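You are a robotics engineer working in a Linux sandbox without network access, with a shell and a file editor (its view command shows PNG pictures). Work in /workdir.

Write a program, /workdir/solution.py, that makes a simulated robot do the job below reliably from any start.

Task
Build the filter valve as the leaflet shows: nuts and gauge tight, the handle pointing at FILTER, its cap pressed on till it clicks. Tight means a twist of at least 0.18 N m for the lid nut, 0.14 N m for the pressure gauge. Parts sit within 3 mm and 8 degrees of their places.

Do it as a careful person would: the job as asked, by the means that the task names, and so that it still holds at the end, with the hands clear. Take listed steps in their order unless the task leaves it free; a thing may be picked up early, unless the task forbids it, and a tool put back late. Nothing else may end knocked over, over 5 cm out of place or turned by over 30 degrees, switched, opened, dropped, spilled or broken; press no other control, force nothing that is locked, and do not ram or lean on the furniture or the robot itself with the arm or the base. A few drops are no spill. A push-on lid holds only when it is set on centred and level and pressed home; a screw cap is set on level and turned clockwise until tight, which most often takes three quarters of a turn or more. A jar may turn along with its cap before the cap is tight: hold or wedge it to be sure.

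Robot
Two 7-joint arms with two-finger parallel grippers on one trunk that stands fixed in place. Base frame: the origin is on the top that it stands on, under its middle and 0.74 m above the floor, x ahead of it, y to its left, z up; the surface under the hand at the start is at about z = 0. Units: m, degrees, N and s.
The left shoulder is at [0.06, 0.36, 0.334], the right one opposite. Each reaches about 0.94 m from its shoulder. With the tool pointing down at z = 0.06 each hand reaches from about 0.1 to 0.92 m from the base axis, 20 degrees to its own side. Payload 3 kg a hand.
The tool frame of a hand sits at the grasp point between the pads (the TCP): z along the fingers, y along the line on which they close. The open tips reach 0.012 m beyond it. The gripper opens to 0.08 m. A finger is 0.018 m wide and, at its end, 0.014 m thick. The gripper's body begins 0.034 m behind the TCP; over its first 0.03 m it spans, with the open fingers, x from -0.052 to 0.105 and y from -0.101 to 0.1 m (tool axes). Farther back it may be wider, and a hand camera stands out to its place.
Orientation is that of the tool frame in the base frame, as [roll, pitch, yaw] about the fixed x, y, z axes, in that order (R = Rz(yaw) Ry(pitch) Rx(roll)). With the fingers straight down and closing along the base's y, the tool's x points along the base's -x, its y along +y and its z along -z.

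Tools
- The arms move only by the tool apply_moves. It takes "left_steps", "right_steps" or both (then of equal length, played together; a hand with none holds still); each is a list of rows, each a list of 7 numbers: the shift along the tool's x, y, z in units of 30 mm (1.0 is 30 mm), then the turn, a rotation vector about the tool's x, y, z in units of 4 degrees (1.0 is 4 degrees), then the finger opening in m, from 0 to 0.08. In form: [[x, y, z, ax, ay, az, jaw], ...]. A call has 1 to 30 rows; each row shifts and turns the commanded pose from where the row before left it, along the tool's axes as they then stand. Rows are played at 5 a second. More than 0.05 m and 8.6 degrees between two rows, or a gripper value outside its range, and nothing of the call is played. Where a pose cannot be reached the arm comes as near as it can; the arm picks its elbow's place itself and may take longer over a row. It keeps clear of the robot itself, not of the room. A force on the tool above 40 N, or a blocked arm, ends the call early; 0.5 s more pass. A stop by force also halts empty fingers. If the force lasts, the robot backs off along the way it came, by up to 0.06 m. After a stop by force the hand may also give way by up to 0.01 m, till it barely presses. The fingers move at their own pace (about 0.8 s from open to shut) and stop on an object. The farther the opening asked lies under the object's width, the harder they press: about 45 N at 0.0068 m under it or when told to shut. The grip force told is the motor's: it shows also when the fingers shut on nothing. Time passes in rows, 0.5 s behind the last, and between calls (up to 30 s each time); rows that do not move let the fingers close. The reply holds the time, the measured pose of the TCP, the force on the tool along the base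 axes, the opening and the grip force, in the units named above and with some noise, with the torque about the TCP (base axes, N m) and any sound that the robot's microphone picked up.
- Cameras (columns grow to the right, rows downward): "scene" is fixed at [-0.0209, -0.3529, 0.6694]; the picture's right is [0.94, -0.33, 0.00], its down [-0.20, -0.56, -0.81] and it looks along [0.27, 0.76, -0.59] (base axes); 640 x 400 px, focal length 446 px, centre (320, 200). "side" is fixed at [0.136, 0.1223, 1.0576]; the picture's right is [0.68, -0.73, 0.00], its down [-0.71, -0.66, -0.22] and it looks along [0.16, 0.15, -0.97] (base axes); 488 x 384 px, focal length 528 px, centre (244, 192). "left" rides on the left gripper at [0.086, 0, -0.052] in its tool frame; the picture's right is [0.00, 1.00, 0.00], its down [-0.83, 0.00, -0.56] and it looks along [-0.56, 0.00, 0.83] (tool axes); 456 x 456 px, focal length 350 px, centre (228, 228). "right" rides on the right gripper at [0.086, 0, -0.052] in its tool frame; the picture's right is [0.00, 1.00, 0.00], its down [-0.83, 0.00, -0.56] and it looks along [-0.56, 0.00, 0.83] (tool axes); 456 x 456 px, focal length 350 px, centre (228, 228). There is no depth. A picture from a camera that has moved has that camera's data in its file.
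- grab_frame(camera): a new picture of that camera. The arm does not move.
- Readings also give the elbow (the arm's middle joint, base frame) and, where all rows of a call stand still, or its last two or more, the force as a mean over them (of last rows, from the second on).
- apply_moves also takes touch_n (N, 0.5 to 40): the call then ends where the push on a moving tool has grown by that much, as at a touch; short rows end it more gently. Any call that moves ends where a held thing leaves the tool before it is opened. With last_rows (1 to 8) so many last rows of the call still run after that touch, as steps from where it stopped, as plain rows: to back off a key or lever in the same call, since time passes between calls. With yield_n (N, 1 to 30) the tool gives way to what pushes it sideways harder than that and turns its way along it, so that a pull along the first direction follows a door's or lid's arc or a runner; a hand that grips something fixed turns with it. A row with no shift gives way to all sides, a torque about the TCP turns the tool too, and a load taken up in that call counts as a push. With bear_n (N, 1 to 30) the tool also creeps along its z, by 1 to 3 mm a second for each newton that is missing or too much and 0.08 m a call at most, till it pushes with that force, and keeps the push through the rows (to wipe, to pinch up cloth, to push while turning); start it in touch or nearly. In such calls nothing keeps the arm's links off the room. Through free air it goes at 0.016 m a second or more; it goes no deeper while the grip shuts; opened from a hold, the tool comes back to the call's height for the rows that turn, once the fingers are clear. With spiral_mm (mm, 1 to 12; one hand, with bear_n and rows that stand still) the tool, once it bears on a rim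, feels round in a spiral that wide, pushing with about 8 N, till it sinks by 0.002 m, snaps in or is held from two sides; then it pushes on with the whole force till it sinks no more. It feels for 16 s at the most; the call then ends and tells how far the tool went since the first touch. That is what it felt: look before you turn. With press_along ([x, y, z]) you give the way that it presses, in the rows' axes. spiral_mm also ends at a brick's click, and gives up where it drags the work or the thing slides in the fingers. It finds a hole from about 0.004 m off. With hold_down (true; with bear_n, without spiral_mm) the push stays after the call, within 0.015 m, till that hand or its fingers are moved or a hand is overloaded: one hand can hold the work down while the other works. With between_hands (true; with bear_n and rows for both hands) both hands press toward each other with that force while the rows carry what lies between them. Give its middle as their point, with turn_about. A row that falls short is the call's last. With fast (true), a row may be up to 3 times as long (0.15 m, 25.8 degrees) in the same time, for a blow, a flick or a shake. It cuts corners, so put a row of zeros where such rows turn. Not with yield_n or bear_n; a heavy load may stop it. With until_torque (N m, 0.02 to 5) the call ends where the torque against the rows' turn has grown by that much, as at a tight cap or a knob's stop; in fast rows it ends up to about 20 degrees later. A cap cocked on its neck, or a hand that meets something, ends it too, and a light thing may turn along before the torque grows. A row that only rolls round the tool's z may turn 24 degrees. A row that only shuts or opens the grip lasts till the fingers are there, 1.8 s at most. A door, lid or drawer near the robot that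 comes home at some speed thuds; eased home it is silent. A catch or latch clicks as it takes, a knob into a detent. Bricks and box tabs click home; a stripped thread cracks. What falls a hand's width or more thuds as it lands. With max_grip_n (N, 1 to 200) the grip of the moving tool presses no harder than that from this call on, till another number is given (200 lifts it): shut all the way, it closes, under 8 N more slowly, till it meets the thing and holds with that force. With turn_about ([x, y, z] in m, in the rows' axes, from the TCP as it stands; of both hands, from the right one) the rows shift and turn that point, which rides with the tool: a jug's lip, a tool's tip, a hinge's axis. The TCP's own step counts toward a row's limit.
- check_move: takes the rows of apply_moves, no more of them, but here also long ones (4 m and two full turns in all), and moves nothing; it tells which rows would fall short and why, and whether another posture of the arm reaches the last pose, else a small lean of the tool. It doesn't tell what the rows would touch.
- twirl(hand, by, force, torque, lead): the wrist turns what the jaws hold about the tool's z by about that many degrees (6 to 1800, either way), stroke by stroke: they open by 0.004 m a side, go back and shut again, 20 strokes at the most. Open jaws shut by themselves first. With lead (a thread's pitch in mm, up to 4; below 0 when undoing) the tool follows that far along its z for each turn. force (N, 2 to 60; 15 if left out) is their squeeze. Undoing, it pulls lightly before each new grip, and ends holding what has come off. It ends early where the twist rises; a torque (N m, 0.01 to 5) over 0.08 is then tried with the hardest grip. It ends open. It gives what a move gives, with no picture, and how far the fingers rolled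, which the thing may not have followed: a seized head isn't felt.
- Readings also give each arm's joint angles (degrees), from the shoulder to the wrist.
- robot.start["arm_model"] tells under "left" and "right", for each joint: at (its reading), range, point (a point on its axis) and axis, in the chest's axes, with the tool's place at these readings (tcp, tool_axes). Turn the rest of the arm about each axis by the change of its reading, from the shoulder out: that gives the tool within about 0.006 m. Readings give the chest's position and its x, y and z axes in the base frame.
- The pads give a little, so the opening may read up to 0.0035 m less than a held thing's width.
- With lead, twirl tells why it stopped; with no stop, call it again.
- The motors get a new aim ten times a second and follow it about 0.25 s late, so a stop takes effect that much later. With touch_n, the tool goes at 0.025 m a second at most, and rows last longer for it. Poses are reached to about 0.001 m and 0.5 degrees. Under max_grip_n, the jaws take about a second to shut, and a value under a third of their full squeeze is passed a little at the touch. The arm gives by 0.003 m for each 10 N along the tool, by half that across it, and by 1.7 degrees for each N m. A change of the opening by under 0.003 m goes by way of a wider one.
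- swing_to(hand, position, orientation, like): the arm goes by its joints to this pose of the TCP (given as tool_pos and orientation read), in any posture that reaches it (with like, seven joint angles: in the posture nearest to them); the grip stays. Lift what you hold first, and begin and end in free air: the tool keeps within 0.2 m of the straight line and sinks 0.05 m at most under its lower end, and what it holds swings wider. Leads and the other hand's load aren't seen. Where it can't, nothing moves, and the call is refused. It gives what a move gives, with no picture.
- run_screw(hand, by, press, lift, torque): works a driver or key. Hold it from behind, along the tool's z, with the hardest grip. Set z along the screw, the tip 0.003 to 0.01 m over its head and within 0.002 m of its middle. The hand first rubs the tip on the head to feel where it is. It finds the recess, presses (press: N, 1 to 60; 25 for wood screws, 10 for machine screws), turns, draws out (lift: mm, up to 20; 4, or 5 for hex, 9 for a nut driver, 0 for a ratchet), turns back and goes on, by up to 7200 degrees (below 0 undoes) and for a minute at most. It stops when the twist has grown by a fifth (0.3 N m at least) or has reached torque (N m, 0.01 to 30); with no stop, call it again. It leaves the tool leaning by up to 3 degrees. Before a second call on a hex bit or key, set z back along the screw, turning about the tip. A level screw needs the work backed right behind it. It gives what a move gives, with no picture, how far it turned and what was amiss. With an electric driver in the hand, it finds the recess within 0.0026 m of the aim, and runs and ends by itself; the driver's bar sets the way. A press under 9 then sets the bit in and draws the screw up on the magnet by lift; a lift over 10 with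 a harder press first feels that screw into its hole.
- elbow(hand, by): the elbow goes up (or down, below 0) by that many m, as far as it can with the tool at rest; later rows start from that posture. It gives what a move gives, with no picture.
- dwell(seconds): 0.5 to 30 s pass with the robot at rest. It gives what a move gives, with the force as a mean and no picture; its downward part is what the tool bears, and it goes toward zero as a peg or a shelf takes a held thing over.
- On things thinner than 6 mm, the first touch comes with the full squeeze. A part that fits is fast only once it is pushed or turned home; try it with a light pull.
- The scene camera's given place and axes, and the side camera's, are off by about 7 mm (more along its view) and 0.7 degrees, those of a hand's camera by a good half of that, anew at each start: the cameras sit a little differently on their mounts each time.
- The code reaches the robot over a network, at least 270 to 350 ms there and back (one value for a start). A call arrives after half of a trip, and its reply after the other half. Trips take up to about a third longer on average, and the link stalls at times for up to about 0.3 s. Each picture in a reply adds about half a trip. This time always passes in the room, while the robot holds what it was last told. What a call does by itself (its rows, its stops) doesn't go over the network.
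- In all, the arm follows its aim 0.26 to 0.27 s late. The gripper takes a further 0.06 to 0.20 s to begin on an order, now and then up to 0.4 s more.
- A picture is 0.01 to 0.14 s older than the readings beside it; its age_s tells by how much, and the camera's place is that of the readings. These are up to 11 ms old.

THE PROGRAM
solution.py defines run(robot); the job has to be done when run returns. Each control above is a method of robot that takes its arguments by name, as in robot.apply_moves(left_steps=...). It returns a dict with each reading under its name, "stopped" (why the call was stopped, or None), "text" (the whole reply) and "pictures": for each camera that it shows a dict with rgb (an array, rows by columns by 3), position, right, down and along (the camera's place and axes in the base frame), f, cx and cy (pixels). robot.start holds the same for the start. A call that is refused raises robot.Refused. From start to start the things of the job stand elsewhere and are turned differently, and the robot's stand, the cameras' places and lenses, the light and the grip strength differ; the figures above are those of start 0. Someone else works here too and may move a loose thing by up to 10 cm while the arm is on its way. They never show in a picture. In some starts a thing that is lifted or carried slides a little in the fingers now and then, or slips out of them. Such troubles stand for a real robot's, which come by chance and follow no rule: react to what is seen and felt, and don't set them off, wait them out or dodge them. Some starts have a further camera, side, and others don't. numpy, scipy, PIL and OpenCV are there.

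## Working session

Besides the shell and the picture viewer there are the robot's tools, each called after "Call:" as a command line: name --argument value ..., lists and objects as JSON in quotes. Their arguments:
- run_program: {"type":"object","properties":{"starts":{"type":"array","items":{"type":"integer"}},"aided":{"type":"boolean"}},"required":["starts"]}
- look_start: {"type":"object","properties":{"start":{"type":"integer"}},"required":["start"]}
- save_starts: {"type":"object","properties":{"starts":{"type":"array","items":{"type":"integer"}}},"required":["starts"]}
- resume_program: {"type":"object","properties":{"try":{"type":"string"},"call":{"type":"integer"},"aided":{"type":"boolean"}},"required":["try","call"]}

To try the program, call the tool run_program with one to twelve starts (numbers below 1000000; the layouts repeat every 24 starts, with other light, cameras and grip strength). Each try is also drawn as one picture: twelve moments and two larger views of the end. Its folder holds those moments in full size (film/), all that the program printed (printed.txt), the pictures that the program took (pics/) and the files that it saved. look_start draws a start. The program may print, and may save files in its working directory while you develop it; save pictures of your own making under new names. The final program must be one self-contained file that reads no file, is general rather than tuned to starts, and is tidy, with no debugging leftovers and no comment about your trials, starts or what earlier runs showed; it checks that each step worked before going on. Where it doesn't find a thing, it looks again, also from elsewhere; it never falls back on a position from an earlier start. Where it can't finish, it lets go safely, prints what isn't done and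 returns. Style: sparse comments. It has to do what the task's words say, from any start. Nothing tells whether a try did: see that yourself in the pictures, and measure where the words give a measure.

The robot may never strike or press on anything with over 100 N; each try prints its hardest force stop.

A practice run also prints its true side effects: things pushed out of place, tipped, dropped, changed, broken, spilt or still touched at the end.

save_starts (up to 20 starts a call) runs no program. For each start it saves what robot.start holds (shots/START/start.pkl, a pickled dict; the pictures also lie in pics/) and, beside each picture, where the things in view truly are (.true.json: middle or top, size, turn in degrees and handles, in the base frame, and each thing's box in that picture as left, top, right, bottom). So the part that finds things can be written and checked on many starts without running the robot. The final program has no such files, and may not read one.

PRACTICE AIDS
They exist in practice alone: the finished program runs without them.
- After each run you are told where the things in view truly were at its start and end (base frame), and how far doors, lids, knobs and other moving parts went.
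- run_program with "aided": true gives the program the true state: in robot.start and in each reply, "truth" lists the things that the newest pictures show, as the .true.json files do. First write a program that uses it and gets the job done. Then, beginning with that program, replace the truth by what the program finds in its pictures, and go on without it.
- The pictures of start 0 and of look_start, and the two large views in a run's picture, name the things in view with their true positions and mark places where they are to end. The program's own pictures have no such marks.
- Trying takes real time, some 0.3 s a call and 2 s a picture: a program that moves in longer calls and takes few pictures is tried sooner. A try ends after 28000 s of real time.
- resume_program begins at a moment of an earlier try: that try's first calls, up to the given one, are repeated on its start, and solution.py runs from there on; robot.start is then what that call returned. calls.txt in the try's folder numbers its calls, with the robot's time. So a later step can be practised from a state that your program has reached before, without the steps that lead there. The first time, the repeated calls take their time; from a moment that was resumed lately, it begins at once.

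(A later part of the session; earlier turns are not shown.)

```bash
cd /workdir; sed -n 1140,1720p solution.py
```

```text
# ---------------------------------------------------------------- keeping track of the table

LOOKOUTS = np.array([(0.12, 0.7), (0.4, 0.72), (0.42, 0.42), (0.42, 0.12), (0.4, -0.18), (0.16, -0.14), (0.17, 0.12)])
SECOND_LOOKOUTS = np.array([(0.3, -0.35), (0.3, -0.05), (0.5, 0.27), (0.3, 0.27), (0.3, 0.56), (0.5, 0.57),
                            (0.3, 0.9), (0.0, 0.6)])
ALL_YAWS = np.arange(0, 360, 10)


class Lookout:
    def __init__(self, robot):
        state = dict(robot.start)
        self.room = Room()
        self.arm, self.helper = (Arm(robot, hand, state, self.room) for hand in ("left", "right"))
        self.arm.other, self.helper.other = self.helper, self.arm
        self.body, self.middle, self.fitted = None, None, {}
        self.held = self.hold = self.width = self.sure = self.looks = self.hemmed = None
        self.last_seen = {}

    def loose(self, kind=None):
        return [part for part in self.room.parts if part is not self.body and kind in (None, part.kind)]

    def wanted(self):
        """How many parts of each kind should still be lying on the table."""
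        used = [kind for kind, _ in self.fitted.values()] + ["body"] + ([self.held.kind] if self.held else [])
        return {kind: count - used.count(kind) for kind, count in COUNTS.items()}

    def view(self, target, distance, yaws, leans):
        """Take a picture of a place from the handiest of the given directions."""
        options = [Option([(target - R @ (CAMERA_AT + distance * CAMERA_ALONG), R)], 0.4 * rank)
                   for rank, lean in enumerate(leans) for R in tool_axes(yaws, lean)]
        self.arm.approach(options, self.arm.gap, floor=0.03)
        self.arm.move(*self.arm.aim)
        return self.arm.shot()

    def overviews(self, places, height=0.43):
        for x, y in places:
            try:
                yield self.view(np.array([x, y, 0.0]), height, ALL_YAWS[::2], (-34, -24, -14))
            except OutOfReach:
                continue

    def map_obstacles(self, shots):
        self.room.set_heights(obstacle_heights(shots, self.room.parts, self.room.grid, self.room.CELL))
        self.room.find_wall()

    def survey(self):
        """Find the body, calibrate the hand camera on it, then find the other parts and the obstacles."""
        shots, seen = [], []
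        for places in (LOOKOUTS, SECOND_LOOKOUTS):
            new = list(self.overviews(places))
            shots, seen = shots + new, seen + [part for shot in new for part in sightings(shot, ("body", "lid"))]
            self.map_obstacles(shots)
            if any(self.calibrate(part) for part in choose(seen, {"body": 2, "lid": 1}) if part.kind == "body"):
                break
        else:
            raise Trouble("the valve body was not found")
        self.room.parts, self.middle = [self.body], self.body.p
        self.take_stock(shots)
        ends = [end(self.room.parts, key=lambda part: part.p[1]).p[:2] for end in (min, max)]
        right, left = LOOKOUTS[:, 1].min() - 0.05, LOOKOUTS[:, 1].max() + 0.05
        new = list(self.overviews([xy for xy in ends if not right < xy[1] < left]))
        self.take_stock(new)
        self.map_obstacles(shots + new)

    def calibrate(self, body):
        """Correct the hand camera's given place from several views of the body; tells whether they fit."""
        shots = []
        for yaw, lean, distance, aside in ((180, -34, 0.26, 0), (180, 0, 0.21, 0.05), (270, 0, 0.21, -0.05),
                                           (0, 0, 0.21, 0.05), (90, 0, 0.21, -0.05)):
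            yaws = yaw + np.arange(-30, 31, 15) if shots else ALL_YAWS[::2]
            try:
                shots.append(self.view(body.at(z=60) + aside * unit(yaw + 90), distance, yaws, (lean, lean - 10)))
            except OutOfReach:
                continue
            if len(shots) == 1:
                settle(shots[0], body, 0.11)
        quality = len(shots) > 2 and fit_mount(shots, body)
        if quality > 0.62:
            self.body = body
            return True
        self.arm.mount[:] = 0
        return False

    def take_stock(self, shots, kinds=COUNTS):
        """Bring the list of upright loose parts up to date; those far from the rest are likely a neighbour's."""
        wanted, seen = self.wanted(), []
        kept = [self.body] + [part for part in self.loose() if part.kind not in kinds or not part.upright or part.p[2]]
        for shot in shots:
            for part in self.loose():
                if shot.shows(part.p + part.shape.radius * unit(ALL_YAWS[::4]), [self.body]).all():
                    part.score = min(part.score, 0.3)
            seen += sightings(shot, [kind for kind in kinds if wanted[kind]])
        for part in seen:
            part.score /= 1 + (np.linalg.norm(part.p - self.middle) / 0.7) ** 8
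        self.room.parts = choose([part for part in self.loose() if part not in kept] + seen, wanted, kept)

    def lacks(self, kind):
        return len(self.loose(kind)) < self.wanted()[kind]

    def find_missing(self, needed=None):
        """Find again whatever has been lost sight of, and a part that is needed now."""
        for kind in COUNTS:
            if kind == "body" and kind in self.last_seen:
                self.find_body()
            elif kind in (needed, *self.last_seen) and self.lacks(kind):
                self.find(kind, self.last_seen.get(kind, []))
            self.last_seen.pop(kind, None)

    def known(self):
        """The parts on the table, and one by one those on the body."""
        fitted = [Part(kind, (0, 0)) for kind, _ in self.fitted.values()]
        for part, (_, at) in zip(fitted, self.fitted.values()):
            part.p, part.R = self.body.at(*at), self.body.R
        return self.room.parts + fitted

    def find(self, kind, last_seen):
        """Look for a missing part round where it was last seen, then over the whole table."""
        near = [p[:2] + offset for offset in ((0, 0), (0.06, 0.1), (-0.06, -0.1)) for p in last_seen]
        inspected = []
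        for shot in self.overviews(near + [*LOOKOUTS, *SECOND_LOOKOUTS]):
            self.take_stock([shot], [other for other in COUNTS if not self.lacks(other)])
            upright = choose(sightings(shot, [kind]), COUNTS, self.room.parts)[len(self.room.parts):]
            places = [part.p + part.shape.centre * [0, 0, 1] for part in upright]
            places += [place for place in suspects(shot, kind, self.known())
                       if self.room.clearance(place, self.room.parts) > -0.004]
            for place in sorted(places, key=lambda place: np.linalg.norm(place - (last_seen or [self.middle])[0])):
                if sum(np.linalg.norm(place - other) < 0.025 for other in inspected) < 2:
                    inspected.append(place)
                    self.inspect(kind, place, shot)
                if not self.lacks(kind):
                    return
        raise Missing(f"the {kind} was not found")

    def side_views(self, place, distance, yaws):
        for yaw in yaws:
            with suppress(OutOfReach):
                yield self.view(place, distance, yaw + np.arange(-40, 41, 20), (0, -14, 14, -30))

    def inspect(self, kind, place, overview):
        """Look at a place from three sides; if the part lies there, in whatever attitude, enter it in the room."""
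        part, known, yaws = Part(kind, place), self.known(), heading(self.arm.pose[1][:, 0]) + np.arange(0, 360, 120)
        shots = list(self.side_views(place, 0.155 + 1.3 * part.shape.size, yaws))
        if not shots:
            return
        settle(shots[0], part, 0.4 * part.shape.size + 0.005, self.room.parts)
        part.score = fit(shots + [overview], part, part.freedom, self.room.parts)
        if part.score < 0.52:
            part = Outlines([overview] + shots, kind, place, known).match()
            if part.score < 0.5:
                return
            if part.upright:
                settle(shots[0], part, 0.004)
                fit(shots, part, part.freedom + [2] * int(part.p[2] > 0.003))
        if kind == "cap":
            if abs(part.R[2, 2]) < 0.8:
                shots = list(self.side_views(part.at(z=6), 0.16, [heading(part.R[:, 2])]))
            if shots and min(unevenness(shot, part) for shot in shots) > 0.14:
                part.reverse()
        elif kind in ("seat", "collar", "spring") and part.R[2, 2] < 0:
            part.reverse()
        self.room.add(part)

    def find_body(self):
        place = self.body.p, self.body.R
        for shot in self.overviews([place[0][:2] + offset for offset in ((0, 0), (0, 0.08), (0, -0.08), (-0.08, 0))], 0.4):
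            quality = settle(shot, self.body, 0.12, [self.held_at(shot.tool)] if self.held else [])
            if quality > 0.45:
                return
            self.body.p, self.body.R = place
        raise Missing("the valve body was not found")

    def held_at(self, tool):
        """The held part, set to where the hand has it at this pose."""
        p, R = tool
        self.held.p, self.held.R = p + R @ self.hold[0], R @ self.hold[1]
        return self.held

    def measure_body(self, shot):
        """Match the body near where it was, and farther off if that does not fit well."""
        body, others = self.body, [self.held_at(shot.tool)] if self.held else []
        place, best = (body.p, body.R), (0.0, body.p, body.R)
        for span, step, swing in ((0.003, 0.001, 2), (0.015, 0.0015, 16)):
            body.p, body.R = place
            search(shot, body, square(span, step), turn(2, np.arange(-swing, swing + 1, 1000 * step)), others)
            best = max(best, (fit([shot], body, body.freedom, others), body.p, body.R), key=lambda match: match[0])
            if best[0] > 0.62:
                break
        quality, body.p, body.R = best
        if quality < (0.33 if np.linalg.norm(body.p - place[0]) < 0.003 else 0.42):
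            body.p, body.R = place
            raise BodyMoved("the body is not where it was")

    def record(self, name, kind=None, at=None):
        """Enter a part as fitted to the body, or with no `kind` strike it out."""
        self.fitted.pop(name, None)
        if kind:
            self.fitted[name] = kind, at
        self.body.shape = Assembly(self.fitted.values())

    def seen_on_body(self, shot, kind, at):
        """The height (mm) and turn at which a part shows on its place of the body, and the quality of that match."""
        part = Part(kind, (0, 0), self.body.yaw)
        part.p = self.body.at(*at)
        turns = {"spring": np.arange(0, 360, 30), "handle": np.arange(-20, 21, 1)}.get(kind, [0])
        search(shot, part, np.arange(-8, 8.1, 0.5)[:, None] * [0, 0, 0.001], turn(2, turns))
        quality = fit([shot], part, [2, 5] if kind in PERIODS else [2])
        return 1000 * part.p[2], wrap(part.yaw - self.body.yaw), quality

    def confirm(self, name, shot=None, leeway=None):
        """See that a fitted part is in its place, from further sides if need be; returns its height and turn."""
        kind, at = self.fitted[name]
        leeway = leeway or {"spring": 8, "seat": 4.5, "rotor": 3}.get(kind, 2.2)
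        for aside in (0, 120, 120):
            least = 0.38 if shot is None else 0.27
            if shot is None:
                yaws = heading(self.arm.pose[1][:, 0]) + aside + np.arange(-60, 61, 20)
                shot = self.view(self.body.at(*at), 0.19, yaws, (-10, -25))
            self.measure_body(shot)
            height, twist, quality = self.seen_on_body(shot, kind, at)
            if quality > least and abs(height - at[2]) < leeway:
                return height, twist
            shot = None
        self.record(name)
        self.last_seen[kind] = [self.body.at(*at)]
        raise Trouble(f"the {kind} is not in its place")


# ---------------------------------------------------------------- picking and placing

# In mm: width between the pads, height of the TCP and of the pads' contact over the foot, lowest fingertip height.
Grasp = namedtuple("Grasp", "width height contact lowest")
GRASPS = {"gasket": Grasp(22, 18.6, 11.5, 6.2), "rotor": Grasp(10.5, 88, 85, 1.2), "seat": Grasp(34.6, 13.4, 4.5, 1.2),
          "spring": Grasp(29.4, 15, 10, 1.2), "lid": Grasp(49, 55, 49, 1.2), "nut": Grasp(24.6, 15, 9, 1.2),
          "gauge": Grasp(42, 26, 21, 1.2), "collar": Grasp(42.6, 13.4, 4.5, 1.2), "handle": Grasp(30, 15, 10, 1.2),
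          "cap": Grasp(24.6, 13.4, 6.5, 1.2)}
STEM_GRASP = Grasp(15, 73, 68, 1.2)
LEANS = (0, -10, 10, -20, 20, 26, -30, -40, -50)
PLAY = 0.012
KEYED = ("gasket", "rotor", "lid", "handle")


def grasp_poses(part, grasp, R, opening, shift=0.0):
    """Hover and grip poses for the given tool axes; `shift` sets the pads back from the part's middle."""
    p = part.at(z=grasp.contact) - (grasp.height - grasp.contact) / 1000 * R[:, 2] - shift * R[:, 2] * [1, 1, 0]
    p[2] = max(p[2], grasp.lowest / 1000 - (finger_points(opening) @ R[2]).min())
    return descent(p, R, 0.035 if part.kind == "rotor" else 0.06)


class Handler(Lookout):
    def proper_grasps(self, part, opening):
        """Grasps from straight above, from which the part can be fitted."""
        yaws = part.yaw + np.array([90, 270]) if part.kind in ("rotor", "handle") else np.arange(0, 360, 15)
        costs = np.zeros(len(yaws))
        if part.kind in ("lid", "handle"):
            there = self.body.at(z=200)
            slacks = [self.arm.kin.slack(self.arm.kin.postures(there, R)).min(1).max(initial=0)
                      for R in tool_axes(yaws - part.yaw + self.body.yaw)]
            costs = 3 * np.clip(1 - np.array(slacks) / 30, 0, 1) ** 2
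        grasp = GRASPS[part.kind]
        return [Option(grasp_poses(part, grasp, R, opening), cost, (grasp, True)) for R, cost in zip(tool_axes(yaws), costs)]

    def makeshift_grasps(self, part, opening):
        """Grasps for a part that lies awkwardly, good only for standing it up elsewhere."""
        grasp, axis, options = STEM_GRASP if part.kind == "rotor" else GRASPS[part.kind], part.R[:, 2], []
        yaws = heading(part.R[:, 1]) + np.array([0, 180]) if part.kind == "handle" else heading(axis) + np.arange(0, 360, 15)
        for lean in LEANS:
            for R in tool_axes(yaws, lean):
                x, y, z = axis @ R
                if abs(y) > 0.4:
                    continue
                standing_lean = np.degrees(np.arctan2(-x, -z))
                shortfall = max(standing_lean - (50 if grasp is STEM_GRASP else 24), -50 - standing_lean, 0)
                for shift in (0, 0.004) if abs(lean) > 25 and part.upright else (0,):
                    poses = grasp_poses(part, grasp, R, opening, shift)
                    palm = (poses[1][0] + PALM @ R.T - part.p) @ part.R
                    if part.upright or distance(palm, part.shape.solids, 0.01).min() > 0.005:
                        cost = 3 + abs(lean) / 20 + 6 * abs(y) + shortfall / 6 + 300 * shift
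                        options.append(Option(poses, cost, (grasp, False)))
        return options

    def grasps(self, part):
< truncated lines 284-291 >
...pening, skip=[part])
        back = np.linalg.norm(hover - p)
        if part.upright:
            p, R = self.aim_at(part, p, R, kind == "handle" or (kind == "rotor" and proper))
        arm.move(p - 0.03 * R[:, 2], R, jaw=opening)
        if arm.line(p - (arm.pose[0] - arm.aim[0]) * [1, 1, 0], step=0.005, touch_n=5):
            if np.linalg.norm(arm.pose[0] - p) > 0.002:
                raise Misplaced(part, "the fingers met something")
        sag = p[2] - arm.pose[0][2]
        if sag > 0.0006:
            arm.play([(arm.aim[0] + [0, 0, sag], R, opening)] * 2)
        place, axes = arm.pose
        arm.grip(0.0)
        if abs(arm.gap * 1000 - grasp.width) > (4 if proper else 6):
            raise Misplaced(part, f"the fingers did not close on the {kind} as they should")
        held_axes = axes.T @ part.R
        if not part.upright:
            held_axes = from_rotvec(np.degrees(held_axes[1, 2]) * np.cross([0, 1, 0], held_axes[:, 2])) @ held_axes
        contact = axes.T @ (part.at(z=grasp.contact) - place) * [1, 0, 1]
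        self.carry(part, contact - held_axes[:, 2] * grasp.contact / 1000, held_axes, grasp.width)
        if proper:
            self.learn_hold(arm.shot())
        arm.draw_back(back)

    def aim_at(self, part, p, R, follow_turn):
        """Measure the part from the hovering hand, and correct the grip pose for it."""
        self.arm.grip(0.08)
        place, yaw, shot = part.p, part.yaw, self.arm.shot()
        quality = settle(shot, part, 0.009, [self.body])
        if part.kind == "rotor":
            # Its sectors show only faintly, so the turn known so far is tried as well.
            unturned = Part(part.kind, part.p, yaw)
            if fit([shot], unturned, unturned.freedom, [self.body]) > quality:
                part.R = unturned.R
        if quality < 0.35:
            part.p = place
            raise Misplaced(part, f"the {part.kind} has been moved")
        spin = wrap(part.yaw - yaw, PERIODS[part.kind]) if follow_turn else 0.0
        if abs(spin) > 10:
            raise Trouble(f"the {part.kind} has been turned")
        return part.p + turn(2, spin) @ (p - place), turn(2, spin) @ R

    def carry(self, part, offset, axes, width):
        self.held, self.hold, self.width = part, (offset, axes), width
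        self.sure, self.looks = part.upright, None
        self.room.parts.remove(part)
        self.arm.load, self.arm.upward = offset + part.shape.footprint @ axes.T, axes[:, 2]

    def empty_hand(self):
        self.held, self.arm.load = None, np.zeros((0, 3))

    def rakes(self, handle):
        """Ways to set the closed fingers down behind the handle's shaft and draw it away from the back of the table."""
        outline, options = handle.at(z=9) + handle.shape.footprint @ handle.R.T, []
        side = 180 + wrap(handle.yaw, 180)
        if self.room.clearance(handle.at(z=45) - 0.1 * unit(side), self.room.parts) > 0.02:
            return options
        for length in (0.04, 0.065, 0.09):
            pull = length * unit(side)
            if self.room.clearance(outline + np.linspace(0.4, 1.1, 5)[:, None, None] * pull, [handle], 0.01).min() < 0.005:
                continue
            for lean in (10, 20, 30, 40):
                axes = tool_axes(side, lean)
                behind = handle.at(y=44, z=18) - 0.0098 * unit(side) - 0.0125 * axes[:, 0]
                p = behind + axes[:, 2] * ((0.007 - (behind + 0.009 * axes[:, 0])[2]) / axes[2, 2] - 0.012)
                # The last stretch down is felt for, and so left out of the poses that have to be clear.
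                options += [Option(descent(p - 0.02 * R[:, 2], R, 0.045) + [(p + pull / 2, R), (p + pull, R)],
                                   abs(lean - 15) / 20 - 40 * length, pull) for R in (axes, axes @ turn(2, 180))]
        return options

    def rake(self, handle):
        """Draw the handle out into the open."""
        arm = self.arm
        (_, (p, R), *_), _, pull = arm.approach(self.rakes(handle), 0.004, skip=[handle])
        p, R = self.aim_at(handle, p, R, True)
        arm.move(p - 0.02 * R[:, 2], R, jaw=0.004)
        perched = arm.line(p + 0.02 * R[:, 2] - (arm.pose[0] - arm.aim[0]) * [1, 1, 0], step=0.004, touch_n=4)
        self.room.parts.remove(handle)
        self.last_seen["handle"] = [handle.p + pull]
        arm.line(arm.aim[0] + pull, step=0.0031, ease=False, **({"bear_n": 4} if perched else {"touch_n": 10}))
        arm.move(arm.aim[0] + [0, 0, 0.05])
        arm.grip(0.08)

    def pick_any(self, kind):
        """Pick the handiest part of a kind; if a neighbour hems it in, that one is put elsewhere first."""
        for part in sorted(self.loose(kind), key=lambda part: np.linalg.norm(part.p - self.body.p)):
            try:
                return self.pick(part)
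            except OutOfReach:
                if self.held:
                    raise
        if kind == "handle" and part.upright:
            with suppress(OutOfReach):
                return self.rake(part)
        others = [other for other in self.room.parts if other is not part]
        hand = part.p + np.vstack([reach * unit(ALL_YAWS[::3]) + [0, 0, z] for reach, z in ((0.03, 0.005), (0.07, 0.05))])
        gaps = [distance((hand - other.p) @ other.R, other.shape.solids, 0.1).min() for other in others]
        if min(gaps) > 0.02 or others[np.argmin(gaps)] is self.body:
            self.hemmed = part
            raise OutOfReach(f"the {kind} cannot be reached")
        self.pick(others[np.argmin(gaps)])

    def take(self, kind):
        """Get a part of this kind properly into the hand."""
        for _ in range(8):
            if self.held and self.held.kind == kind and self.looks:
                return
            if self.held:
                self.set_aside()
            self.find_missing(kind)
            self.pick_any(kind)
        raise Trouble(f"the {kind} cannot be taken upright")

    def resting_grip(self):
        """Tool axes and height that set the held part down as upright as the table allows, or else on its side."""
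        offset, axes = self.hold
        hand, hull = np.vstack([PALM, finger_points(self.arm.gap + PLAY)]), offset + self.held.shape.hull @ axes.T
        for tilt in np.outer(np.r_[0:37:3, 90:121:3], [1, -1]).ravel():
            R = from_rotvec(tilt * axes[1]) @ axes.T
            lowest_hand, lowest_part = (hand @ R[2]).min() - 0.001, (hull @ R[2]).min()
            if R[2, 2] < -0.62 and lowest_hand > lowest_part - 0.003:
                return R, -min(lowest_hand, lowest_part)
        return tool_axes(0), -min((hull @ tool_axes(0)[2]).min(), -0.013)

    def set_aside(self):
        """Put the held part down where the upright hand can take it."""
        arm, part = self.arm, self.held
        axes, height = self.resting_grip()
        spots = self.room.grid[::3, ::3].reshape(-1, 3)
        reach = np.linalg.norm((spots - arm.kin.shoulder)[:, :2], axis=1)
        spots, reach = (a[(reach > 0.27) & (reach < 0.6) & (spots[:, 0] > 0.14)] for a in (spots, reach))
        room = np.minimum(self.room.clearance(spots + [0, 0, 0.004]) - part.shape.radius,
                          self.room.clearance(spots + [0, 0, 0.05]) - 0.07)
        cost = (3 * np.clip(1 - room / 0.05, 0, 2) ** 2 + np.linalg.norm(spots - arm.pose[0], axis=1)
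                + 10 * np.maximum(0.33 - reach, 0) + 10 * np.maximum(0.2 - spots[:, 0], 0))
        options = []
        for k in [k for k in np.argsort(cost) if room[k] > 0.006][:16]:
            for R in turn(2, ALL_YAWS[::2]) @ axes:
                p = self.tool_for(spots[k], R) * [1, 1, 0] + [0, 0, height]
                options.append(Option([(p + [0, 0, 0.04], R), (p, R)], cost[k]))
        arm.approach(options, arm.gap + PLAY)
        self.put_down()

    def put_down(self):
        """Lower the held part on to the table and let go of it."""
        arm, part = self.arm, self.held
        for height, step, touch in ((0.006, 0.008, 5), (-0.003, 0.001, 3)):
            self.held_at(arm.pose)
            drop = (part.p[2] + part.shape.hull @ part.R[2]).min() - height
            if drop > 0.001 and arm.line(arm.aim[0] - [0, 0, drop], step=step, ease=step > 0.001, touch_n=touch):
                break
        self.check_grip()
        self.held_at(arm.pose)
        if self.sure:
            part.p, part.R = part.p * [1, 1, 0], turn(2, part.yaw)
            self.room.parts.append(part)
        else:
            self.last_seen[part.kind] = [part.p]
        self.let_go(0.05)

    def let_go(self, rise):
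        self.arm.grip(min(self.arm.gap + PLAY, 0.08))
        self.empty_hand()
        self.arm.draw_back(rise)

    def seen_slide(self, shot, slides, spins):
        """How far the held part shows out along the fingers, its axes there and the quality of the match."""
        part, R = self.held_at(shot.tool), shot.tool[1]
        start = part.p
        search(shot, part, np.outer(slides, R[:, 2]) / 1000, turn(2, spins if part.kind in PERIODS else [0]))
        quality = fit([shot], part, [1, 2] + [4] * (part.kind == "handle") + [5] * (part.kind in PERIODS), frame=R)
        return (part.p - start) @ R[:, 2], R.T @ part.R, quality

    def learn_hold(self, shot):
        """Remember how the part shows in the fingers while it still stands on the table."""
        offset, axes = self.hold
        spins = np.arange(-180, 180, 15) if self.held.kind == "spring" else [0]
        slide, seen, quality = self.seen_slide(shot, [-0.5, 0, 0.5], spins)
        self.hold = offset, axes @ turn(2, heading((axes.T @ seen)[:, 0]))
        self.looks = np.clip(slide, -0.001, 0.001), quality

    def check_hold(self, shot):
        """Follow the part if it has slid in the fingers."""
        (offset, axes), (bias, usual) = self.hold, self.looks
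        spins = np.arange(-30, 31, 15) if self.held.kind == "spring" else np.arange(-4, 5, 2)
        slide, seen, quality = self.seen_slide(shot, np.arange(-3, 12.1, 0.4), spins)
        twist = rotvec(seen @ axes.T)
        if quality < 0.55 * usual:
            self.sure, self.looks = False, None
            raise Trouble(f"the {self.held.kind} does not sit in the fingers as it should")
        self.hold = (offset + [0, 0, (slide - bias) * (abs(slide - bias) > 0.0008)],
                     from_rotvec(twist * [0, abs(twist[1]) > 1.5, 1]) @ axes)

    def check_grip(self):
        if self.arm.gap * 1000 < 0.6 * self.width:
            raise Trouble(f"the {self.held.kind} slipped out of the fingers")

    def tool_for(self, foot, R):
        return foot - R @ self.hold[0]

    def foot_height(self):
        p, R = self.arm.pose
        return 1000 * (p + R @ self.hold[0])[2]

    def level(self, R):
        """The tool's axes nearest to R in which the held part is upright and turned like the body."""
        axes = R @ self.hold[1]
        yaw = heading((axes[:, 0] + np.cross(axes[:, 1], [0, 0, 1])))
        if self.held.kind in KEYED:
            yaw += wrap(self.body.yaw - yaw, PERIODS[self.held.kind])
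        return turn(2, yaw) @ self.hold[1].T

    def bring(self, kind, spot, entry, final, sweep=0):
        """Hover with a part over a spot of the body, turned like the body; returns the tool's axes."""
        self.take(kind)
        arm, body = self.arm, self.body
        yaws = body.yaw + np.arange(0, 360, PERIODS[kind]) if kind in KEYED else ALL_YAWS
        options = [Option(stroke_poses(self.tool_for(body.at(*spot, final), R), R, (entry - final + 24) / 1000, sweep))
                   for R in turn(2, yaws) @ self.hold[1].T]
        R = arm.approach(options, arm.gap + PLAY, skip=[body] * (not sweep)).poses[0][1]
        arm.move(*arm.aim)
        shot = arm.shot()
        self.check_grip()
        self.check_hold(shot)
        self.measure_body(shot)
        return self.level(R)

    def lower(self, spot, R, gates, final, press):
        """Lower the held part over `spot`, slowly at the heights where it has to enter; tells whether it touched."""
        arm, lag = self.arm, np.zeros(3)
        stages = [(gates[0] + 13, 3), (gates[0] + 5, 2)]
        for gate in gates:
            stages += [(gate + 3, 3), (gate - 3, 1)]
        stages += [(final + 2.5, 3), (final - 5, 1)] if press else [(final, 3)]
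        for z, step in stages:
            if self.foot_height() < z + 2.2:
                continue
            goal = self.tool_for(self.body.at(*spot, z), R)
            stopped = arm.line(goal - lag, R, step=step / 1000, ease=False, touch_n=8)
            if stopped:
                self.check_grip()
                return True
            lag = 0.5 * (arm.pose[0] - arm.aim[0]) * [1, 1, 0]
        return False

    def bear(self, R, angles=(0, 0, 0, 0), **how):
        """Bear on the held part, turning it by the given angles; tells whether it sank."""
        arm, before = self.arm, self.foot_height()
        foot = arm.aim[0] + arm.aim[1] @ self.hold[0]
        stops = [(self.tool_for(foot, axes), axes, arm.jaw) for axes in turn(2, angles) @ R]
        arm.call("apply_moves", **arm.rows(stops), **how)
        arm.aim = arm.pose
        self.check_grip()
        return self.foot_height() < before - 1.2

    def coax(self, R, keyed):
        """Get a stuck part to sink, by giving way or by turning it to and fro."""
        return self.bear(R, bear_n=8, yield_n=2) or keyed and any(
            self.bear(R, np.linspace(first, last, abs(last - first) + 1), bear_n=3)
            for first, last in ((0, 3), (3, -3), (-3, 7), (7, -7), (-7, 14), (14, -14), (-14, 0)))

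    def insert(self, spot, R, gates, final, press=True):
        """Lower the held part till it rests at `final` mm, or with no `press` till it is there in free air."""
        arm, kind = self.arm, self.held.kind
        home = final + (1.5 if kind in ("nut", "gauge") else 2.5)
        for _ in range(4):
            if not self.lower(spot, R, gates, final, press) and press:
                raise Trouble(f"the {kind} met nothing where it should rest")
            if self.foot_height() > home:
                self.check_hold(arm.shot())
            if self.foot_height() > home:
                if not self.coax(R, kind in ("gasket", "lid", "handle") and self.foot_height() < gates[0] - 4):
                    break
                self.body.p = self.body.p + (self.held_at(arm.pose).p - self.body.at(*spot)) * [1, 1, 0]
                R = turn(2, rotvec(arm.pose[1] @ R.T)[2]) @ R
            if self.foot_height() < home:
                return R
        raise Trouble(f"the {kind} did not go into its place")

    def stand_off(self, height):
        """Let go, rise till the TCP is `height` mm over the table and take a picture."""
        self.let_go(height / 1000 - self.arm.aim[0][2])
        self.arm.grip(0.08)
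        return self.arm.shot()


def stroke_poses(p, R, back, sweep):
    """Down to a place, and there clockwise through `sweep` degrees."""
    return [(p + [0, 0, back], R)] + [(p, turn(2, -angle) @ R) for angle in np.arange(0, sweep + 1, 30)]
```

```bash
cd /workdir; sed -n 1420,1432p solution.py; echo ......; sed -n 1720,2190p solution.py
```

```text
        return options

    def grasps(self, part):
        """All ways to grip a loose part, and the opening for them."""
        opening = max(GRASPS[part.kind].width, STEM_GRASP.width) / 1000 + PLAY + 0.006 * (not part.upright)
        return self.makeshift_grasps(part, opening) + (self.proper_grasps(part, opening) if part.upright else []), opening

    def pick(self, part):
        """Grip and lift a loose part."""
        arm, kind, (options, opening) = self.arm, part.kind, self.grasps(part)
        ((hover, _), (p, R)), _, (grasp, proper) = arm.approach(options, opening, skip=[part])
        back = np.linalg.norm(hover - p)
        if part.upright:
......

# ---------------------------------------------------------------- moving and holding the body

# Where the right hand can hold the body: place and width (mm).
HOLDS = {"post": ((*POST, 50), 21.6), "port": ((0, 85, 31), 49)}
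PARKED = np.array([-65.0, -15, 0, 124, 0, 71, -45])
RETIRED = np.array([-25.0, -25, 0, 135, 0, 70, -45])


class Mover(Handler):
    def __init__(self, robot):
        super().__init__(robot)
        self.steadied, self.poor_places = None, []
        # Rolled any farther, the right forearm would stand in the left hand's way.
        self.helper.kin.limits[4, 1] = 90

    def reach(self, places, arm=None):
        return np.linalg.norm((places - (arm or self.arm).kin.shoulder)[..., :2], axis=-1)

    def retire(self):
        """Take the empty left hand up and out of the right one's way."""
        if not self.held and abs(self.arm.q - RETIRED).max() > 10:
            self.arm.travel(RETIRED)

    def park_helper(self):
        helper = self.helper
        if self.steadied:
            self.retire()
            helper.grip(min(helper.gap + PLAY, 0.08))
            self.steadied, helper.aim = None, helper.pose
            helper.draw_back(0.06)
        if abs(helper.q - PARKED).max() > 25 and not helper.travel(PARKED):
            raise Trouble("the right arm cannot be parked")

    def body_grips(self):
        """Tool poses in the body's frame that grip it, each with its width (mm), and the lifts that they allow."""
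        lifts = (0.008, 0.026, 0.04)
        if "rotor" not in self.fitted:
            return [(0.0575 * unit(side) + [0, 0, 0.066], tool_axes(side + way), 5)
                    for side in (0, 90, 180, 270) for way in (90, -90)], lifts
        if "lid" not in self.fitted:
            return ([(0.085 * unit(side) + [0, 0, 0.031], tool_axes(side, 28), 49) for side in (0, 90, 180)]
                    + [(np.array([*POST, 58]) / 1000, tool_axes(270), 21.6)]), (0.0,)
        nuts = sum(kind == "nut" and at[2] < 77 for kind, at in self.fitted.values())
        yaws = (90, 270) if "handle" in self.fitted else ALL_YAWS[::2]
        return ([(np.array([0, 0, 0.119]), R, 49) for R in tool_axes(yaws)],
                lifts if nuts > 2 else (0.0, *lifts[1:]) if nuts == 2 else (0.0,))

    def body_way(self, place, spin, lifts):
        """Poses of the body along a clear arc round the arm's stand, or None."""
        body, base, foot = self.body, self.arm.kin.shoulder * [1, 1, 0], self.body.shape.footprint
        length = np.linalg.norm(place - body.p)
        share = np.linspace(0, 1, int(max(length / 0.013, abs(spin) / 7)) + 2)
        bearings = heading(body.p - base) + share * wrap(heading(place - base) - heading(body.p - base))
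        axes = turn(2, body.yaw + share * spin)
        for lift in lifts:
            for bow in (0.0, 0.12 * length, 0.2 * length):
                radii = np.interp(share, [0, 1], [self.reach(body.p), self.reach(place)]) - bow * np.sin(np.pi * share)
                middles = base + radii[:, None] * unit(bearings) + [0, 0, lift]
                gaps = self.room.clearance(middles[:, None] + foot @ axes.transpose(0, 2, 1), [body], 0.01)
                if gaps.min() > min(0.007, gaps[0].min() - 0.001) and radii.min() > min(0.27, radii[0] - 0.001):
                    return list(zip(middles, axes))
        return None

    def body_ways(self, places, yaws, lifts):
        """Clear ways with their costs, region by region, to the roomiest and nearest of the given poses."""
        body = self.body
        axes = turn(2, yaws).transpose(0, 2, 1)
        outline = places[:, None] + body.shape.footprint @ axes
        room = self.room.clearance(outline + [0, 0, 0.004], [body], 0.05).min(1)
        # The palm sweeps round each stud and the gauge post.
        palm = np.vstack([[x / 1000, y / 1000, 0.122] + 0.105 * unit(ALL_YAWS[::4]) for x, y in STUDS + [POST]])
        above = self.room.clearance(places[:, None] + palm @ axes, self.room.parts).min(1)
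        cost = (3 * np.clip(1 - room / 0.05, 0, 1) ** 2 + np.clip(1 - above / 0.03, 0, 2) ** 2 + 3 * (above < 0.004)
                + 2 * np.linalg.norm(places - body.p, axis=1) + abs(wrap(yaws - body.yaw)) / 400)
        if self.hemmed in self.loose():
            cost += 6 * np.clip(1 - np.linalg.norm(outline - self.hemmed.middle + [0.06, 0, 0], axis=2).min(1) / 0.17, 0, 1)
        order = np.array([k for k in np.argsort(cost) if room[k] > 0.01], int)
        while len(order):
            near, ways = np.linalg.norm(places[order] - places[order[0]], axis=1) < 0.07, []
            for k in order[near][:40]:
                short = wrap(yaws[k] - body.yaw)
                for spin in [short] + [short - 360 * np.sign(short)] * int(abs(short) > 120):
                    way = len(ways) < 6 and self.body_way(places[k], spin, lifts)
                    if way:
                        ways.append((way, cost[k] + 10 * way[0][0][2]))
            order = order[~near]
            yield ways

    def move_body(self, places, yaws):
        """Carry or slide the body to one of the given poses."""
        arm, body = self.arm, self.body
        self.park_helper()
        grips, lifts = self.body_grips()
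        for ways in self.body_ways(places, yaws, lifts):
            options = []
            for way, cost in ways:
                onward = [way[int(k)] for k in np.linspace(0, len(way) - 1, 6).round()]
                for at, axes, width in grips:
                    poses = descent(body.p + body.R @ at, body.R @ axes, 0.05) + [(p + R @ at, R @ axes) for p, R in onward]
                    options.append(Option(poses, cost + (width < 49), (way, at, axes, width)))
            with suppress(OutOfReach):
                way, at, axes, width = arm.approach(options, grips[0][2] / 1000 + PLAY, skip=[body]).detail
                break
        else:
            raise OutOfReach("there is no way to move the body")
        arm.grip(0.08)
        self.measure_body(arm.shot())
        p, R = body.p + body.R @ at, body.R @ axes
        arm.move(p - 0.03 * R[:, 2], R, jaw=width / 1000 + PLAY + 0.004)
        if arm.line(p, step=0.005, touch_n=5):
            raise BodyMoved("the fingers met something")
        arm.grip(0.0)
        if abs(arm.gap * 1000 - width) > 3.5:
            raise BodyMoved("the fingers did not close on the body as they should")
        self.carry(body, -axes.T @ at, axes.T, width)
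        arm.move(p + [0, 0, way[0][0][2]], step=0.006)
        if arm.play([(p + R @ at, R @ axes, 0.0) for p, R in way + way[-1:]]):
            raise Trouble("the valve was stopped on its way")
        self.put_down()
        arm.grip(0.08)
        self.measure_body(arm.shot())

    def free_places(self, nearest):
        places = self.room.grid[::2, ::2].reshape(-1, 3)
        usable = (self.reach(places) > nearest) & (self.reach(places) < 0.6) & (places[:, 0] > 0.18)
        for poor in self.poor_places:
            usable &= np.linalg.norm(places - poor, axis=1) > 0.04
        return places[usable]

    def shift_body(self, nearest=0.35):
        """Set the body on a roomier place, close by unless it can be carried by its lid."""
        self.poor_places.append(self.body.p)
        places, turns = self.free_places(nearest), (0, -25, 25, -50, 50)
        places = places[np.linalg.norm(places - self.body.p, axis=1) < (0.6 if "collar" in self.fitted else 0.22)]
        self.move_body(np.repeat(places, len(turns), 0), self.body.yaw + np.tile(turns, len(places)))

    def present(self, name):
        """Set the body where both arms reach it, with the named hold toward the right one."""
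        helper, body, at = self.helper, self.body, HOLDS[name][0]

        def suits(places, yaws, slack):
            toward = helper.kin.shoulder - places
            askew = wrap(yaws + heading(at) - np.degrees(np.arctan2(toward[..., 1], toward[..., 0])))
            return ((abs(askew) < 16 + 400 * slack) & (self.reach(places) > 0.39 - slack)
                    & (abs(self.reach(places, helper) - 0.575) < 0.135 + slack))

        if not suits(body.p, body.yaw, 0.015):
            places = self.free_places(0.36)
            places, yaws = np.repeat(places, 24, 0), np.tile(np.arange(0, 360, 15), len(places))
            self.move_body(*(a[suits(places, yaws, 0.0)] for a in (places, yaws)))

    def steady(self, name):
        """Have the right hand hold the body."""
        if self.steadied == name:
            return
        self.park_helper()
        self.present(name)
        helper, body, (at, width) = self.helper, self.body, HOLDS[name]
        self.retire()
        options = [Option(descent(body.at(*at), tool_axes(body.yaw + heading(at), lean), 0.06), abs(lean - 28) / 10)
                   for lean in (10, 16, 20, 24, 28, 32, 36)]
        p, R = helper.approach(options, (width + 16) / 1000).poses[1]
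        helper.grip((width + 16) / 1000)
        self.steadied = name
        helper.move(p - 0.03 * R[:, 2])
        if helper.line(p, step=0.005, touch_n=5):
            raise BodyMoved("the right hand met something")
        helper.grip(0.0, 25)
        if abs(helper.gap * 1000 - width) > 3.5:
            raise BodyMoved("the right hand did not close on the body as it should")


# ---------------------------------------------------------------- the job

AXIS, STEM_TOP, CAP_SEAT = (0, 0), 149.5, 142
# name: kind, heights at which it has to enter, height where the hand leaves it, height where it ends (mm)
STACK = {"gasket": ("gasket", [66], 44, 44), "rotor": ("rotor", [66], 49, 49),
         "lower seat": ("seat", [STEM_TOP - 5], 108, 73), "spring": ("spring", [STEM_TOP - 5], 108, 81),
         "upper seat": ("seat", [STEM_TOP - 5], 108, 100), "lid": ("lid", [104, 76], 60, 60),
         "collar": ("collar", [STEM_TOP - 5], 116, 116), "handle": ("handle", [STEM_TOP - 5], 124, 124)}
# Heights (mm) of the stud's top, of the part set on and of the part home; its torque (N m) and squeeze (N);
# where the body is held meanwhile.
Thread = namedtuple("Thread", "kind spot top rest seat torque squeeze hold")
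THREADS = {**{f"nut {k + 1}": Thread("nut", stud, 82, 78.8, 74, 0.24, 200, "post" if stud[1] > 0 else "port")
              for k, stud in enumerate(STUDS)},
           "gauge": Thread("gauge", POST, 68.5, 66.3, 61.6, 0.2, 28, "port")}
NUTS = [name for name, thread in THREADS.items() if thread.kind == "nut"]
PITCH, SWEEP, TRIES = 1.25, 90, 12


class Job(Mover):
    goal = None

    def begin(self):
        for arm in (self.arm, self.helper):
            p = arm.aim[0]
            arm.move([min(p[0], 0.5), p[1], max(p[2], 0.36)], step=0.04, ease=False, jaw=0.08)
        self.park_helper()
        self.survey()

    def place_body(self):
        """Shift the empty body if it stands too near the arm, or hems in a part that is needed before the lid."""
        for _ in range(3):
            near = [part for part in self.loose("seat") + self.loose("spring") if np.linalg.norm(part.p - self.body.p) < 0.2]
            self.hemmed = next((part for part in near if not self.arm.plans(*self.grasps(part), skip=[part])), None)
            if self.hemmed or self.reach(self.body.p) < 0.29:
                with suppress(OutOfReach):
                    self.shift_body(0.33)

    def stack(self, name):
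        """Fit a part on the valve's axis; returns how far it is turned from the body."""
        (kind, gates, left_at, ends_at), shot = STACK[name], None
        if name not in self.fitted:
            self.goal = name, kind, (*AXIS, ends_at)
            R = self.bring(kind, AXIS, 1000 * self.body.shape.height, left_at)
            self.insert(AXIS, R, gates, left_at, left_at == ends_at)
            self.record(*self.goal)
            shot = self.stand_off(1000 * self.body.shape.height + 25)
        return self.confirm(name, shot)[1]

    def reach_for(self, options, at, grasp):
        """Bring the open fingers round a fitted part; returns the tool's axes."""
        arm, opening = self.arm, grasp.width / 1000 + PLAY
        R = arm.approach(options, opening).poses[0][1]
        arm.grip(0.08)
        self.measure_body(arm.shot())
        p = self.body.at(*at[:2], at[2] + grasp.height)
        arm.move(p + [0, 0, 0.025], jaw=opening)
        if arm.line(p - (arm.pose[0] - arm.aim[0]) * [1, 1, 0], step=0.005, touch_n=5):
            raise Trouble("the fingers met something")
        return R

    def fit_handle(self):
        """Fit the handle and turn it till it points at FILTER."""
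        arm, grasp, at = self.arm, GRASPS["handle"], (*AXIS, STACK["handle"][3])
        for _ in range(3):
            twist = self.stack("handle")
            if abs(twist) < 3.5:
                return
            options = [Option(descent(self.body.at(z=at[2] + grasp.height), R, 0.04))
                       for R in tool_axes(self.body.yaw + twist + np.array([90, 270]))]
            R = self.reach_for(options, at, grasp)
            arm.grip(0.0)
            arm.play([(arm.aim[0], axes, 0.0) for axes in turn(2, np.linspace(0, -twist, 8)) @ R])
            self.let_go(0.04)
        raise Trouble("the handle does not point at FILTER")

    def holds_fast(self):
        """Whether the held part resists a light pull."""
        arm, (p, R) = self.arm, self.arm.aim
        for lift in (0.003, 0.006):
            arm.play([(p + [0, 0, lift], R, 0.0)] * 4)
            if arm.read("ft_force")[2] < -3:
                arm.line(p, step=0.002, ease=False, touch_n=8)
                return True
        return False

    def turning_options(self, name):
        thread = THREADS[name]
        p = self.body.at(*thread.spot, thread.seat + GRASPS[thread.kind].height)
        return [Option(stroke_poses(p, R, 0.03, SWEEP)) for R in tool_axes(ALL_YAWS)]

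    def turn_till(self, stops, torque, squeeze):
        stopped = self.arm.play(stops, until_torque=torque, max_grip_n=squeeze)
        if stopped and "torque" not in stopped:
            raise Trouble("the turning hand was stopped")
        return bool(stopped)

    def strokes(self, thread, R, count):
        """Screw the part down by quarter turns with a new grip for each; tells whether it met resistance."""
        grasp, p, stops = GRASPS[thread.kind], self.arm.aim[0], []
        opening = grasp.width / 1000 + 0.008
        for stroke in range(1, count + 1):
            poses = [(p, R @ turn(2, angle)) for angle in np.linspace(0, SWEEP, 5)]
            p = np.r_[p[:2], max(p[2] - PITCH * SWEEP / 360e3, (thread.seat + grasp.height) / 1000)]
            stops += [(*pose, 0.0) for pose in poses + poses[-1:]]
            # The torque stop needs a call that ends with a forward stroke.
            if stroke % 3 and stroke < count:
                stops += [(*pose, opening) for pose in poses[::-1] + [(p, R)]]
            elif self.turn_till(stops, 0.1, thread.squeeze):
                return True
            else:
                self.regrip(thread, p, R)
                stops = []
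        return False

    def regrip(self, thread, p, R):
        """Open, and turn back to the start of a stroke."""
        angle, opening = rotvec(R.T @ self.arm.aim[1])[2], GRASPS[thread.kind].width / 1000 + 0.008
        turns = turn(2, np.linspace(0, -angle, int(abs(angle) / 23) + 2))
        back = [(self.arm.aim[0], axes, opening) for axes in self.arm.aim[1] @ turns]
        if self.arm.play(back + [(p, R, opening)] * 2):
            raise Trouble("the fingers met something")

    def start_thread(self, name):
        """Set a nut or the gauge on its stud and screw it most of the way down."""
        thread = THREADS[name]
        kind, spot, grasp = thread.kind, thread.spot, GRASPS[thread.kind]
        if name in self.fitted:
            height = self.confirm(name, leeway=6)[0]
            R = self.reach_for(self.turning_options(name), (*spot, height), grasp)
        else:
            self.goal = name, kind, (*spot, thread.rest)
            R, height = self.bring(kind, spot, thread.top, thread.seat, SWEEP), thread.rest
            try:
                self.insert(spot, R, [thread.top], height)
            except Trouble:
                if not self.holds_fast():
                    raise
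            self.record(*self.goal)
            self.empty_hand()
            R = tool_axes(heading(self.arm.aim[1][:, 0]))
            self.regrip(thread, self.body.at(*spot, height + grasp.height), R)
        self.strokes(thread, R, int(max(height - thread.seat - 0.9, 0) / PITCH * 360 / SWEEP))
        self.record(name, kind, (*spot, thread.seat + 1))
        height = self.confirm(name, self.stand_off(STEM_TOP - 15), 5.5)[0]
        self.record(name, kind, (*spot, max(height, thread.seat)))
        if height > thread.rest - 1.8:
            raise Trouble(f"the {kind} has not run down its thread")

    def start_if_handy(self, name):
        """Start a nut now if the hand has room to turn it; if not, it waits till the body has been moved."""
        plans = self.arm.plans(self.turning_options(name), 0.036)
        if plans and plans[0][0] < 4:
            self.start_thread(name)

    def wring(self, thread, p, R):
        """Turn on in small steps till the twist at rest has twice been over the thread's torque; returns that twist."""
        arm, twists = self.arm, [0.0]
        arm.grip(0.0, thread.squeeze)
        for axes in R @ turn(2, np.arange(5, SWEEP + 1, 5)):
            if arm.play([(p, axes, 0.0)]):
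                raise Trouble("the turning hand was stopped")
            twists.append(arm.read("moment")[2])
            if sorted(twists)[-2] > thread.torque:
                break
        return sorted(twists)[-2]

    def tighten(self, name):
        """Turn a nut or the gauge home with the body held."""
        thread = THREADS[name]
        if name not in self.fitted:
            self.park_helper()
            self.present(thread.hold)
            self.start_thread(name)
        self.steady(thread.hold)
        R = self.reach_for(self.turning_options(name), self.fitted[name][1], GRASPS[thread.kind])
        p = np.r_[self.arm.aim[0][:2], (thread.seat + GRASPS[thread.kind].height) / 1000]
        for _ in range(4):
            if not self.strokes(thread, R, 18):
                raise Trouble(f"the {thread.kind} turns without coming tight")
            self.regrip(thread, p, R)
            twist = self.wring(thread, p, R)
            if twist > thread.torque:
                break
            self.regrip(thread, p, R)
        else:
            raise Trouble(f"the {thread.kind} does not come tight")
        self.record(name, thread.kind, (*thread.spot, thread.seat))
        self.confirm(name, self.stand_off(STEM_TOP - 15))
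        print(f"{name.capitalize()} is tight at {twist:.2f} N m.")

    def press_cap(self):
        arm, shot = self.arm, None
        if "cap" not in self.fitted:
            R = self.bring("cap", AXIS, STEM_TOP, CAP_SEAT)
            arm.heard = False
            self.lower(AXIS, R, [STEM_TOP], CAP_SEAT, True)
            if not arm.heard:
                self.check_hold(arm.shot())
                if self.foot_height() < STEM_TOP - 1:
                    arm.line(arm.aim[0] - [0, 0, 0.014], step=0.001, ease=False, touch_n=24)
            if not arm.heard and not self.holds_fast():
                raise Trouble("the cap did not click")
            print("The cap has clicked." if arm.heard else "The cap holds fast.")
            self.record("cap", "cap", (*AXIS, CAP_SEAT))
            shot = self.stand_off(STEM_TOP + 40)
        self.confirm("cap", shot)

    # ------------------------------------------------------------ running the steps

    def back_out(self):
        """After a mishap: draw the hand clear, and notice whether the part is still in it."""
        arm, part = self.arm, self.held
        arm.aim = arm.pose
        arm.play([(*arm.aim, 0.0 if part else min(arm.gap + PLAY, 0.08))] * 3)
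        p, R = arm.aim
        if part and arm.gap * 1000 < 0.6 * self.width:
            self.last_seen[part.kind] = [p]
            if part is self.body:
                part.p, part.R = self.held_at(arm.aim).p * [1, 1, 0], turn(2, part.yaw)
                self.room.parts.append(part)
            elif self.goal and self.goal[1] == part.kind and np.linalg.norm((p - self.body.at(*self.goal[2]))[:2]) < 0.015:
                # It may have dropped into its place; the step looks whether it has.
                self.record(*self.goal)
            self.empty_hand()
        elif part and part is self.body:
            return self.put_down()
        near = self.body and np.linalg.norm((p - self.body.p)[:2]) < 0.13
        clear = (self.body.shape.height if near else 0.05) + 0.025 + (self.hold[0][2] if self.held else 0.012)
        if p[2] < clear:
            arm.line(p - min(clear - p[2], 0.14) * R[:, 2], step=0.005)
        if not self.held:
            arm.grip(0.08)

    def recover(self, trouble, attempt):
        """Get back to where a step can be tried again, in another way if that can be done."""
        self.arm.tried.append(self.arm.target)
        if isinstance(trouble, Misplaced):
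            self.room.parts.remove(trouble.part)
            self.last_seen[trouble.part.kind] = [trouble.part.p]
        elif isinstance(trouble, BodyMoved):
            self.last_seen["body"] = []
        self.back_out()
        self.park_helper()
        if self.body is None:
            return
        cramped = isinstance(trouble, OutOfReach) and (attempt or not self.held)
        if self.held and (attempt % 2 or isinstance(trouble, (BodyMoved, OutOfReach))):
            self.set_aside()
        self.find_missing()
        if cramped:
            self.shift_body()

    def attempt(self, step, *names):
        trouble, self.arm.tried, self.goal = None, [], None
        for attempt in range(TRIES):
            try:
                if trouble:
                    print(f"Trying again, because {trouble}.")
                    self.recover(trouble, attempt - 1)
                return step(*names)
            except Missing:
                raise
            except Trouble as new:
                trouble = new
        raise trouble

    def withdraw(self):
        """Put down whatever is still held and take both hands clear."""
        for action in (self.back_out, self.park_helper, lambda: self.held and self.set_aside(),
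                       lambda: self.held and self.put_down(), self.retire):
            with suppress(Trouble):
                action()

    def steps(self):
        return ([("finding the parts", self.begin), ("placing the body", self.place_body)]
                + [(name, self.stack, name) for name in list(STACK)[:6]]
                + [(name, self.start_if_handy, name) for name in NUTS]
                + [(f"tightening {name}", self.tighten, name) for name in NUTS[::-1]]
                + [("gauge", self.start_thread, "gauge"), ("tightening the gauge", self.tighten, "gauge"),
                   ("letting go of the body", self.park_helper), ("collar", self.stack, "collar"),
                   ("handle", self.fit_handle), ("cap", self.press_cap)])


def run(robot):
    job = Job(robot)
    steps = job.steps()
    try:
        while steps:
            job.attempt(*steps[0][1:])
            del steps[0]
        print("The filter valve is built.")
    except Trouble as trouble:
        print(f"Stopped because {trouble}. Not done: {', '.join(step[0] for step in steps)}.")
    finally:
        job.withdraw()
```

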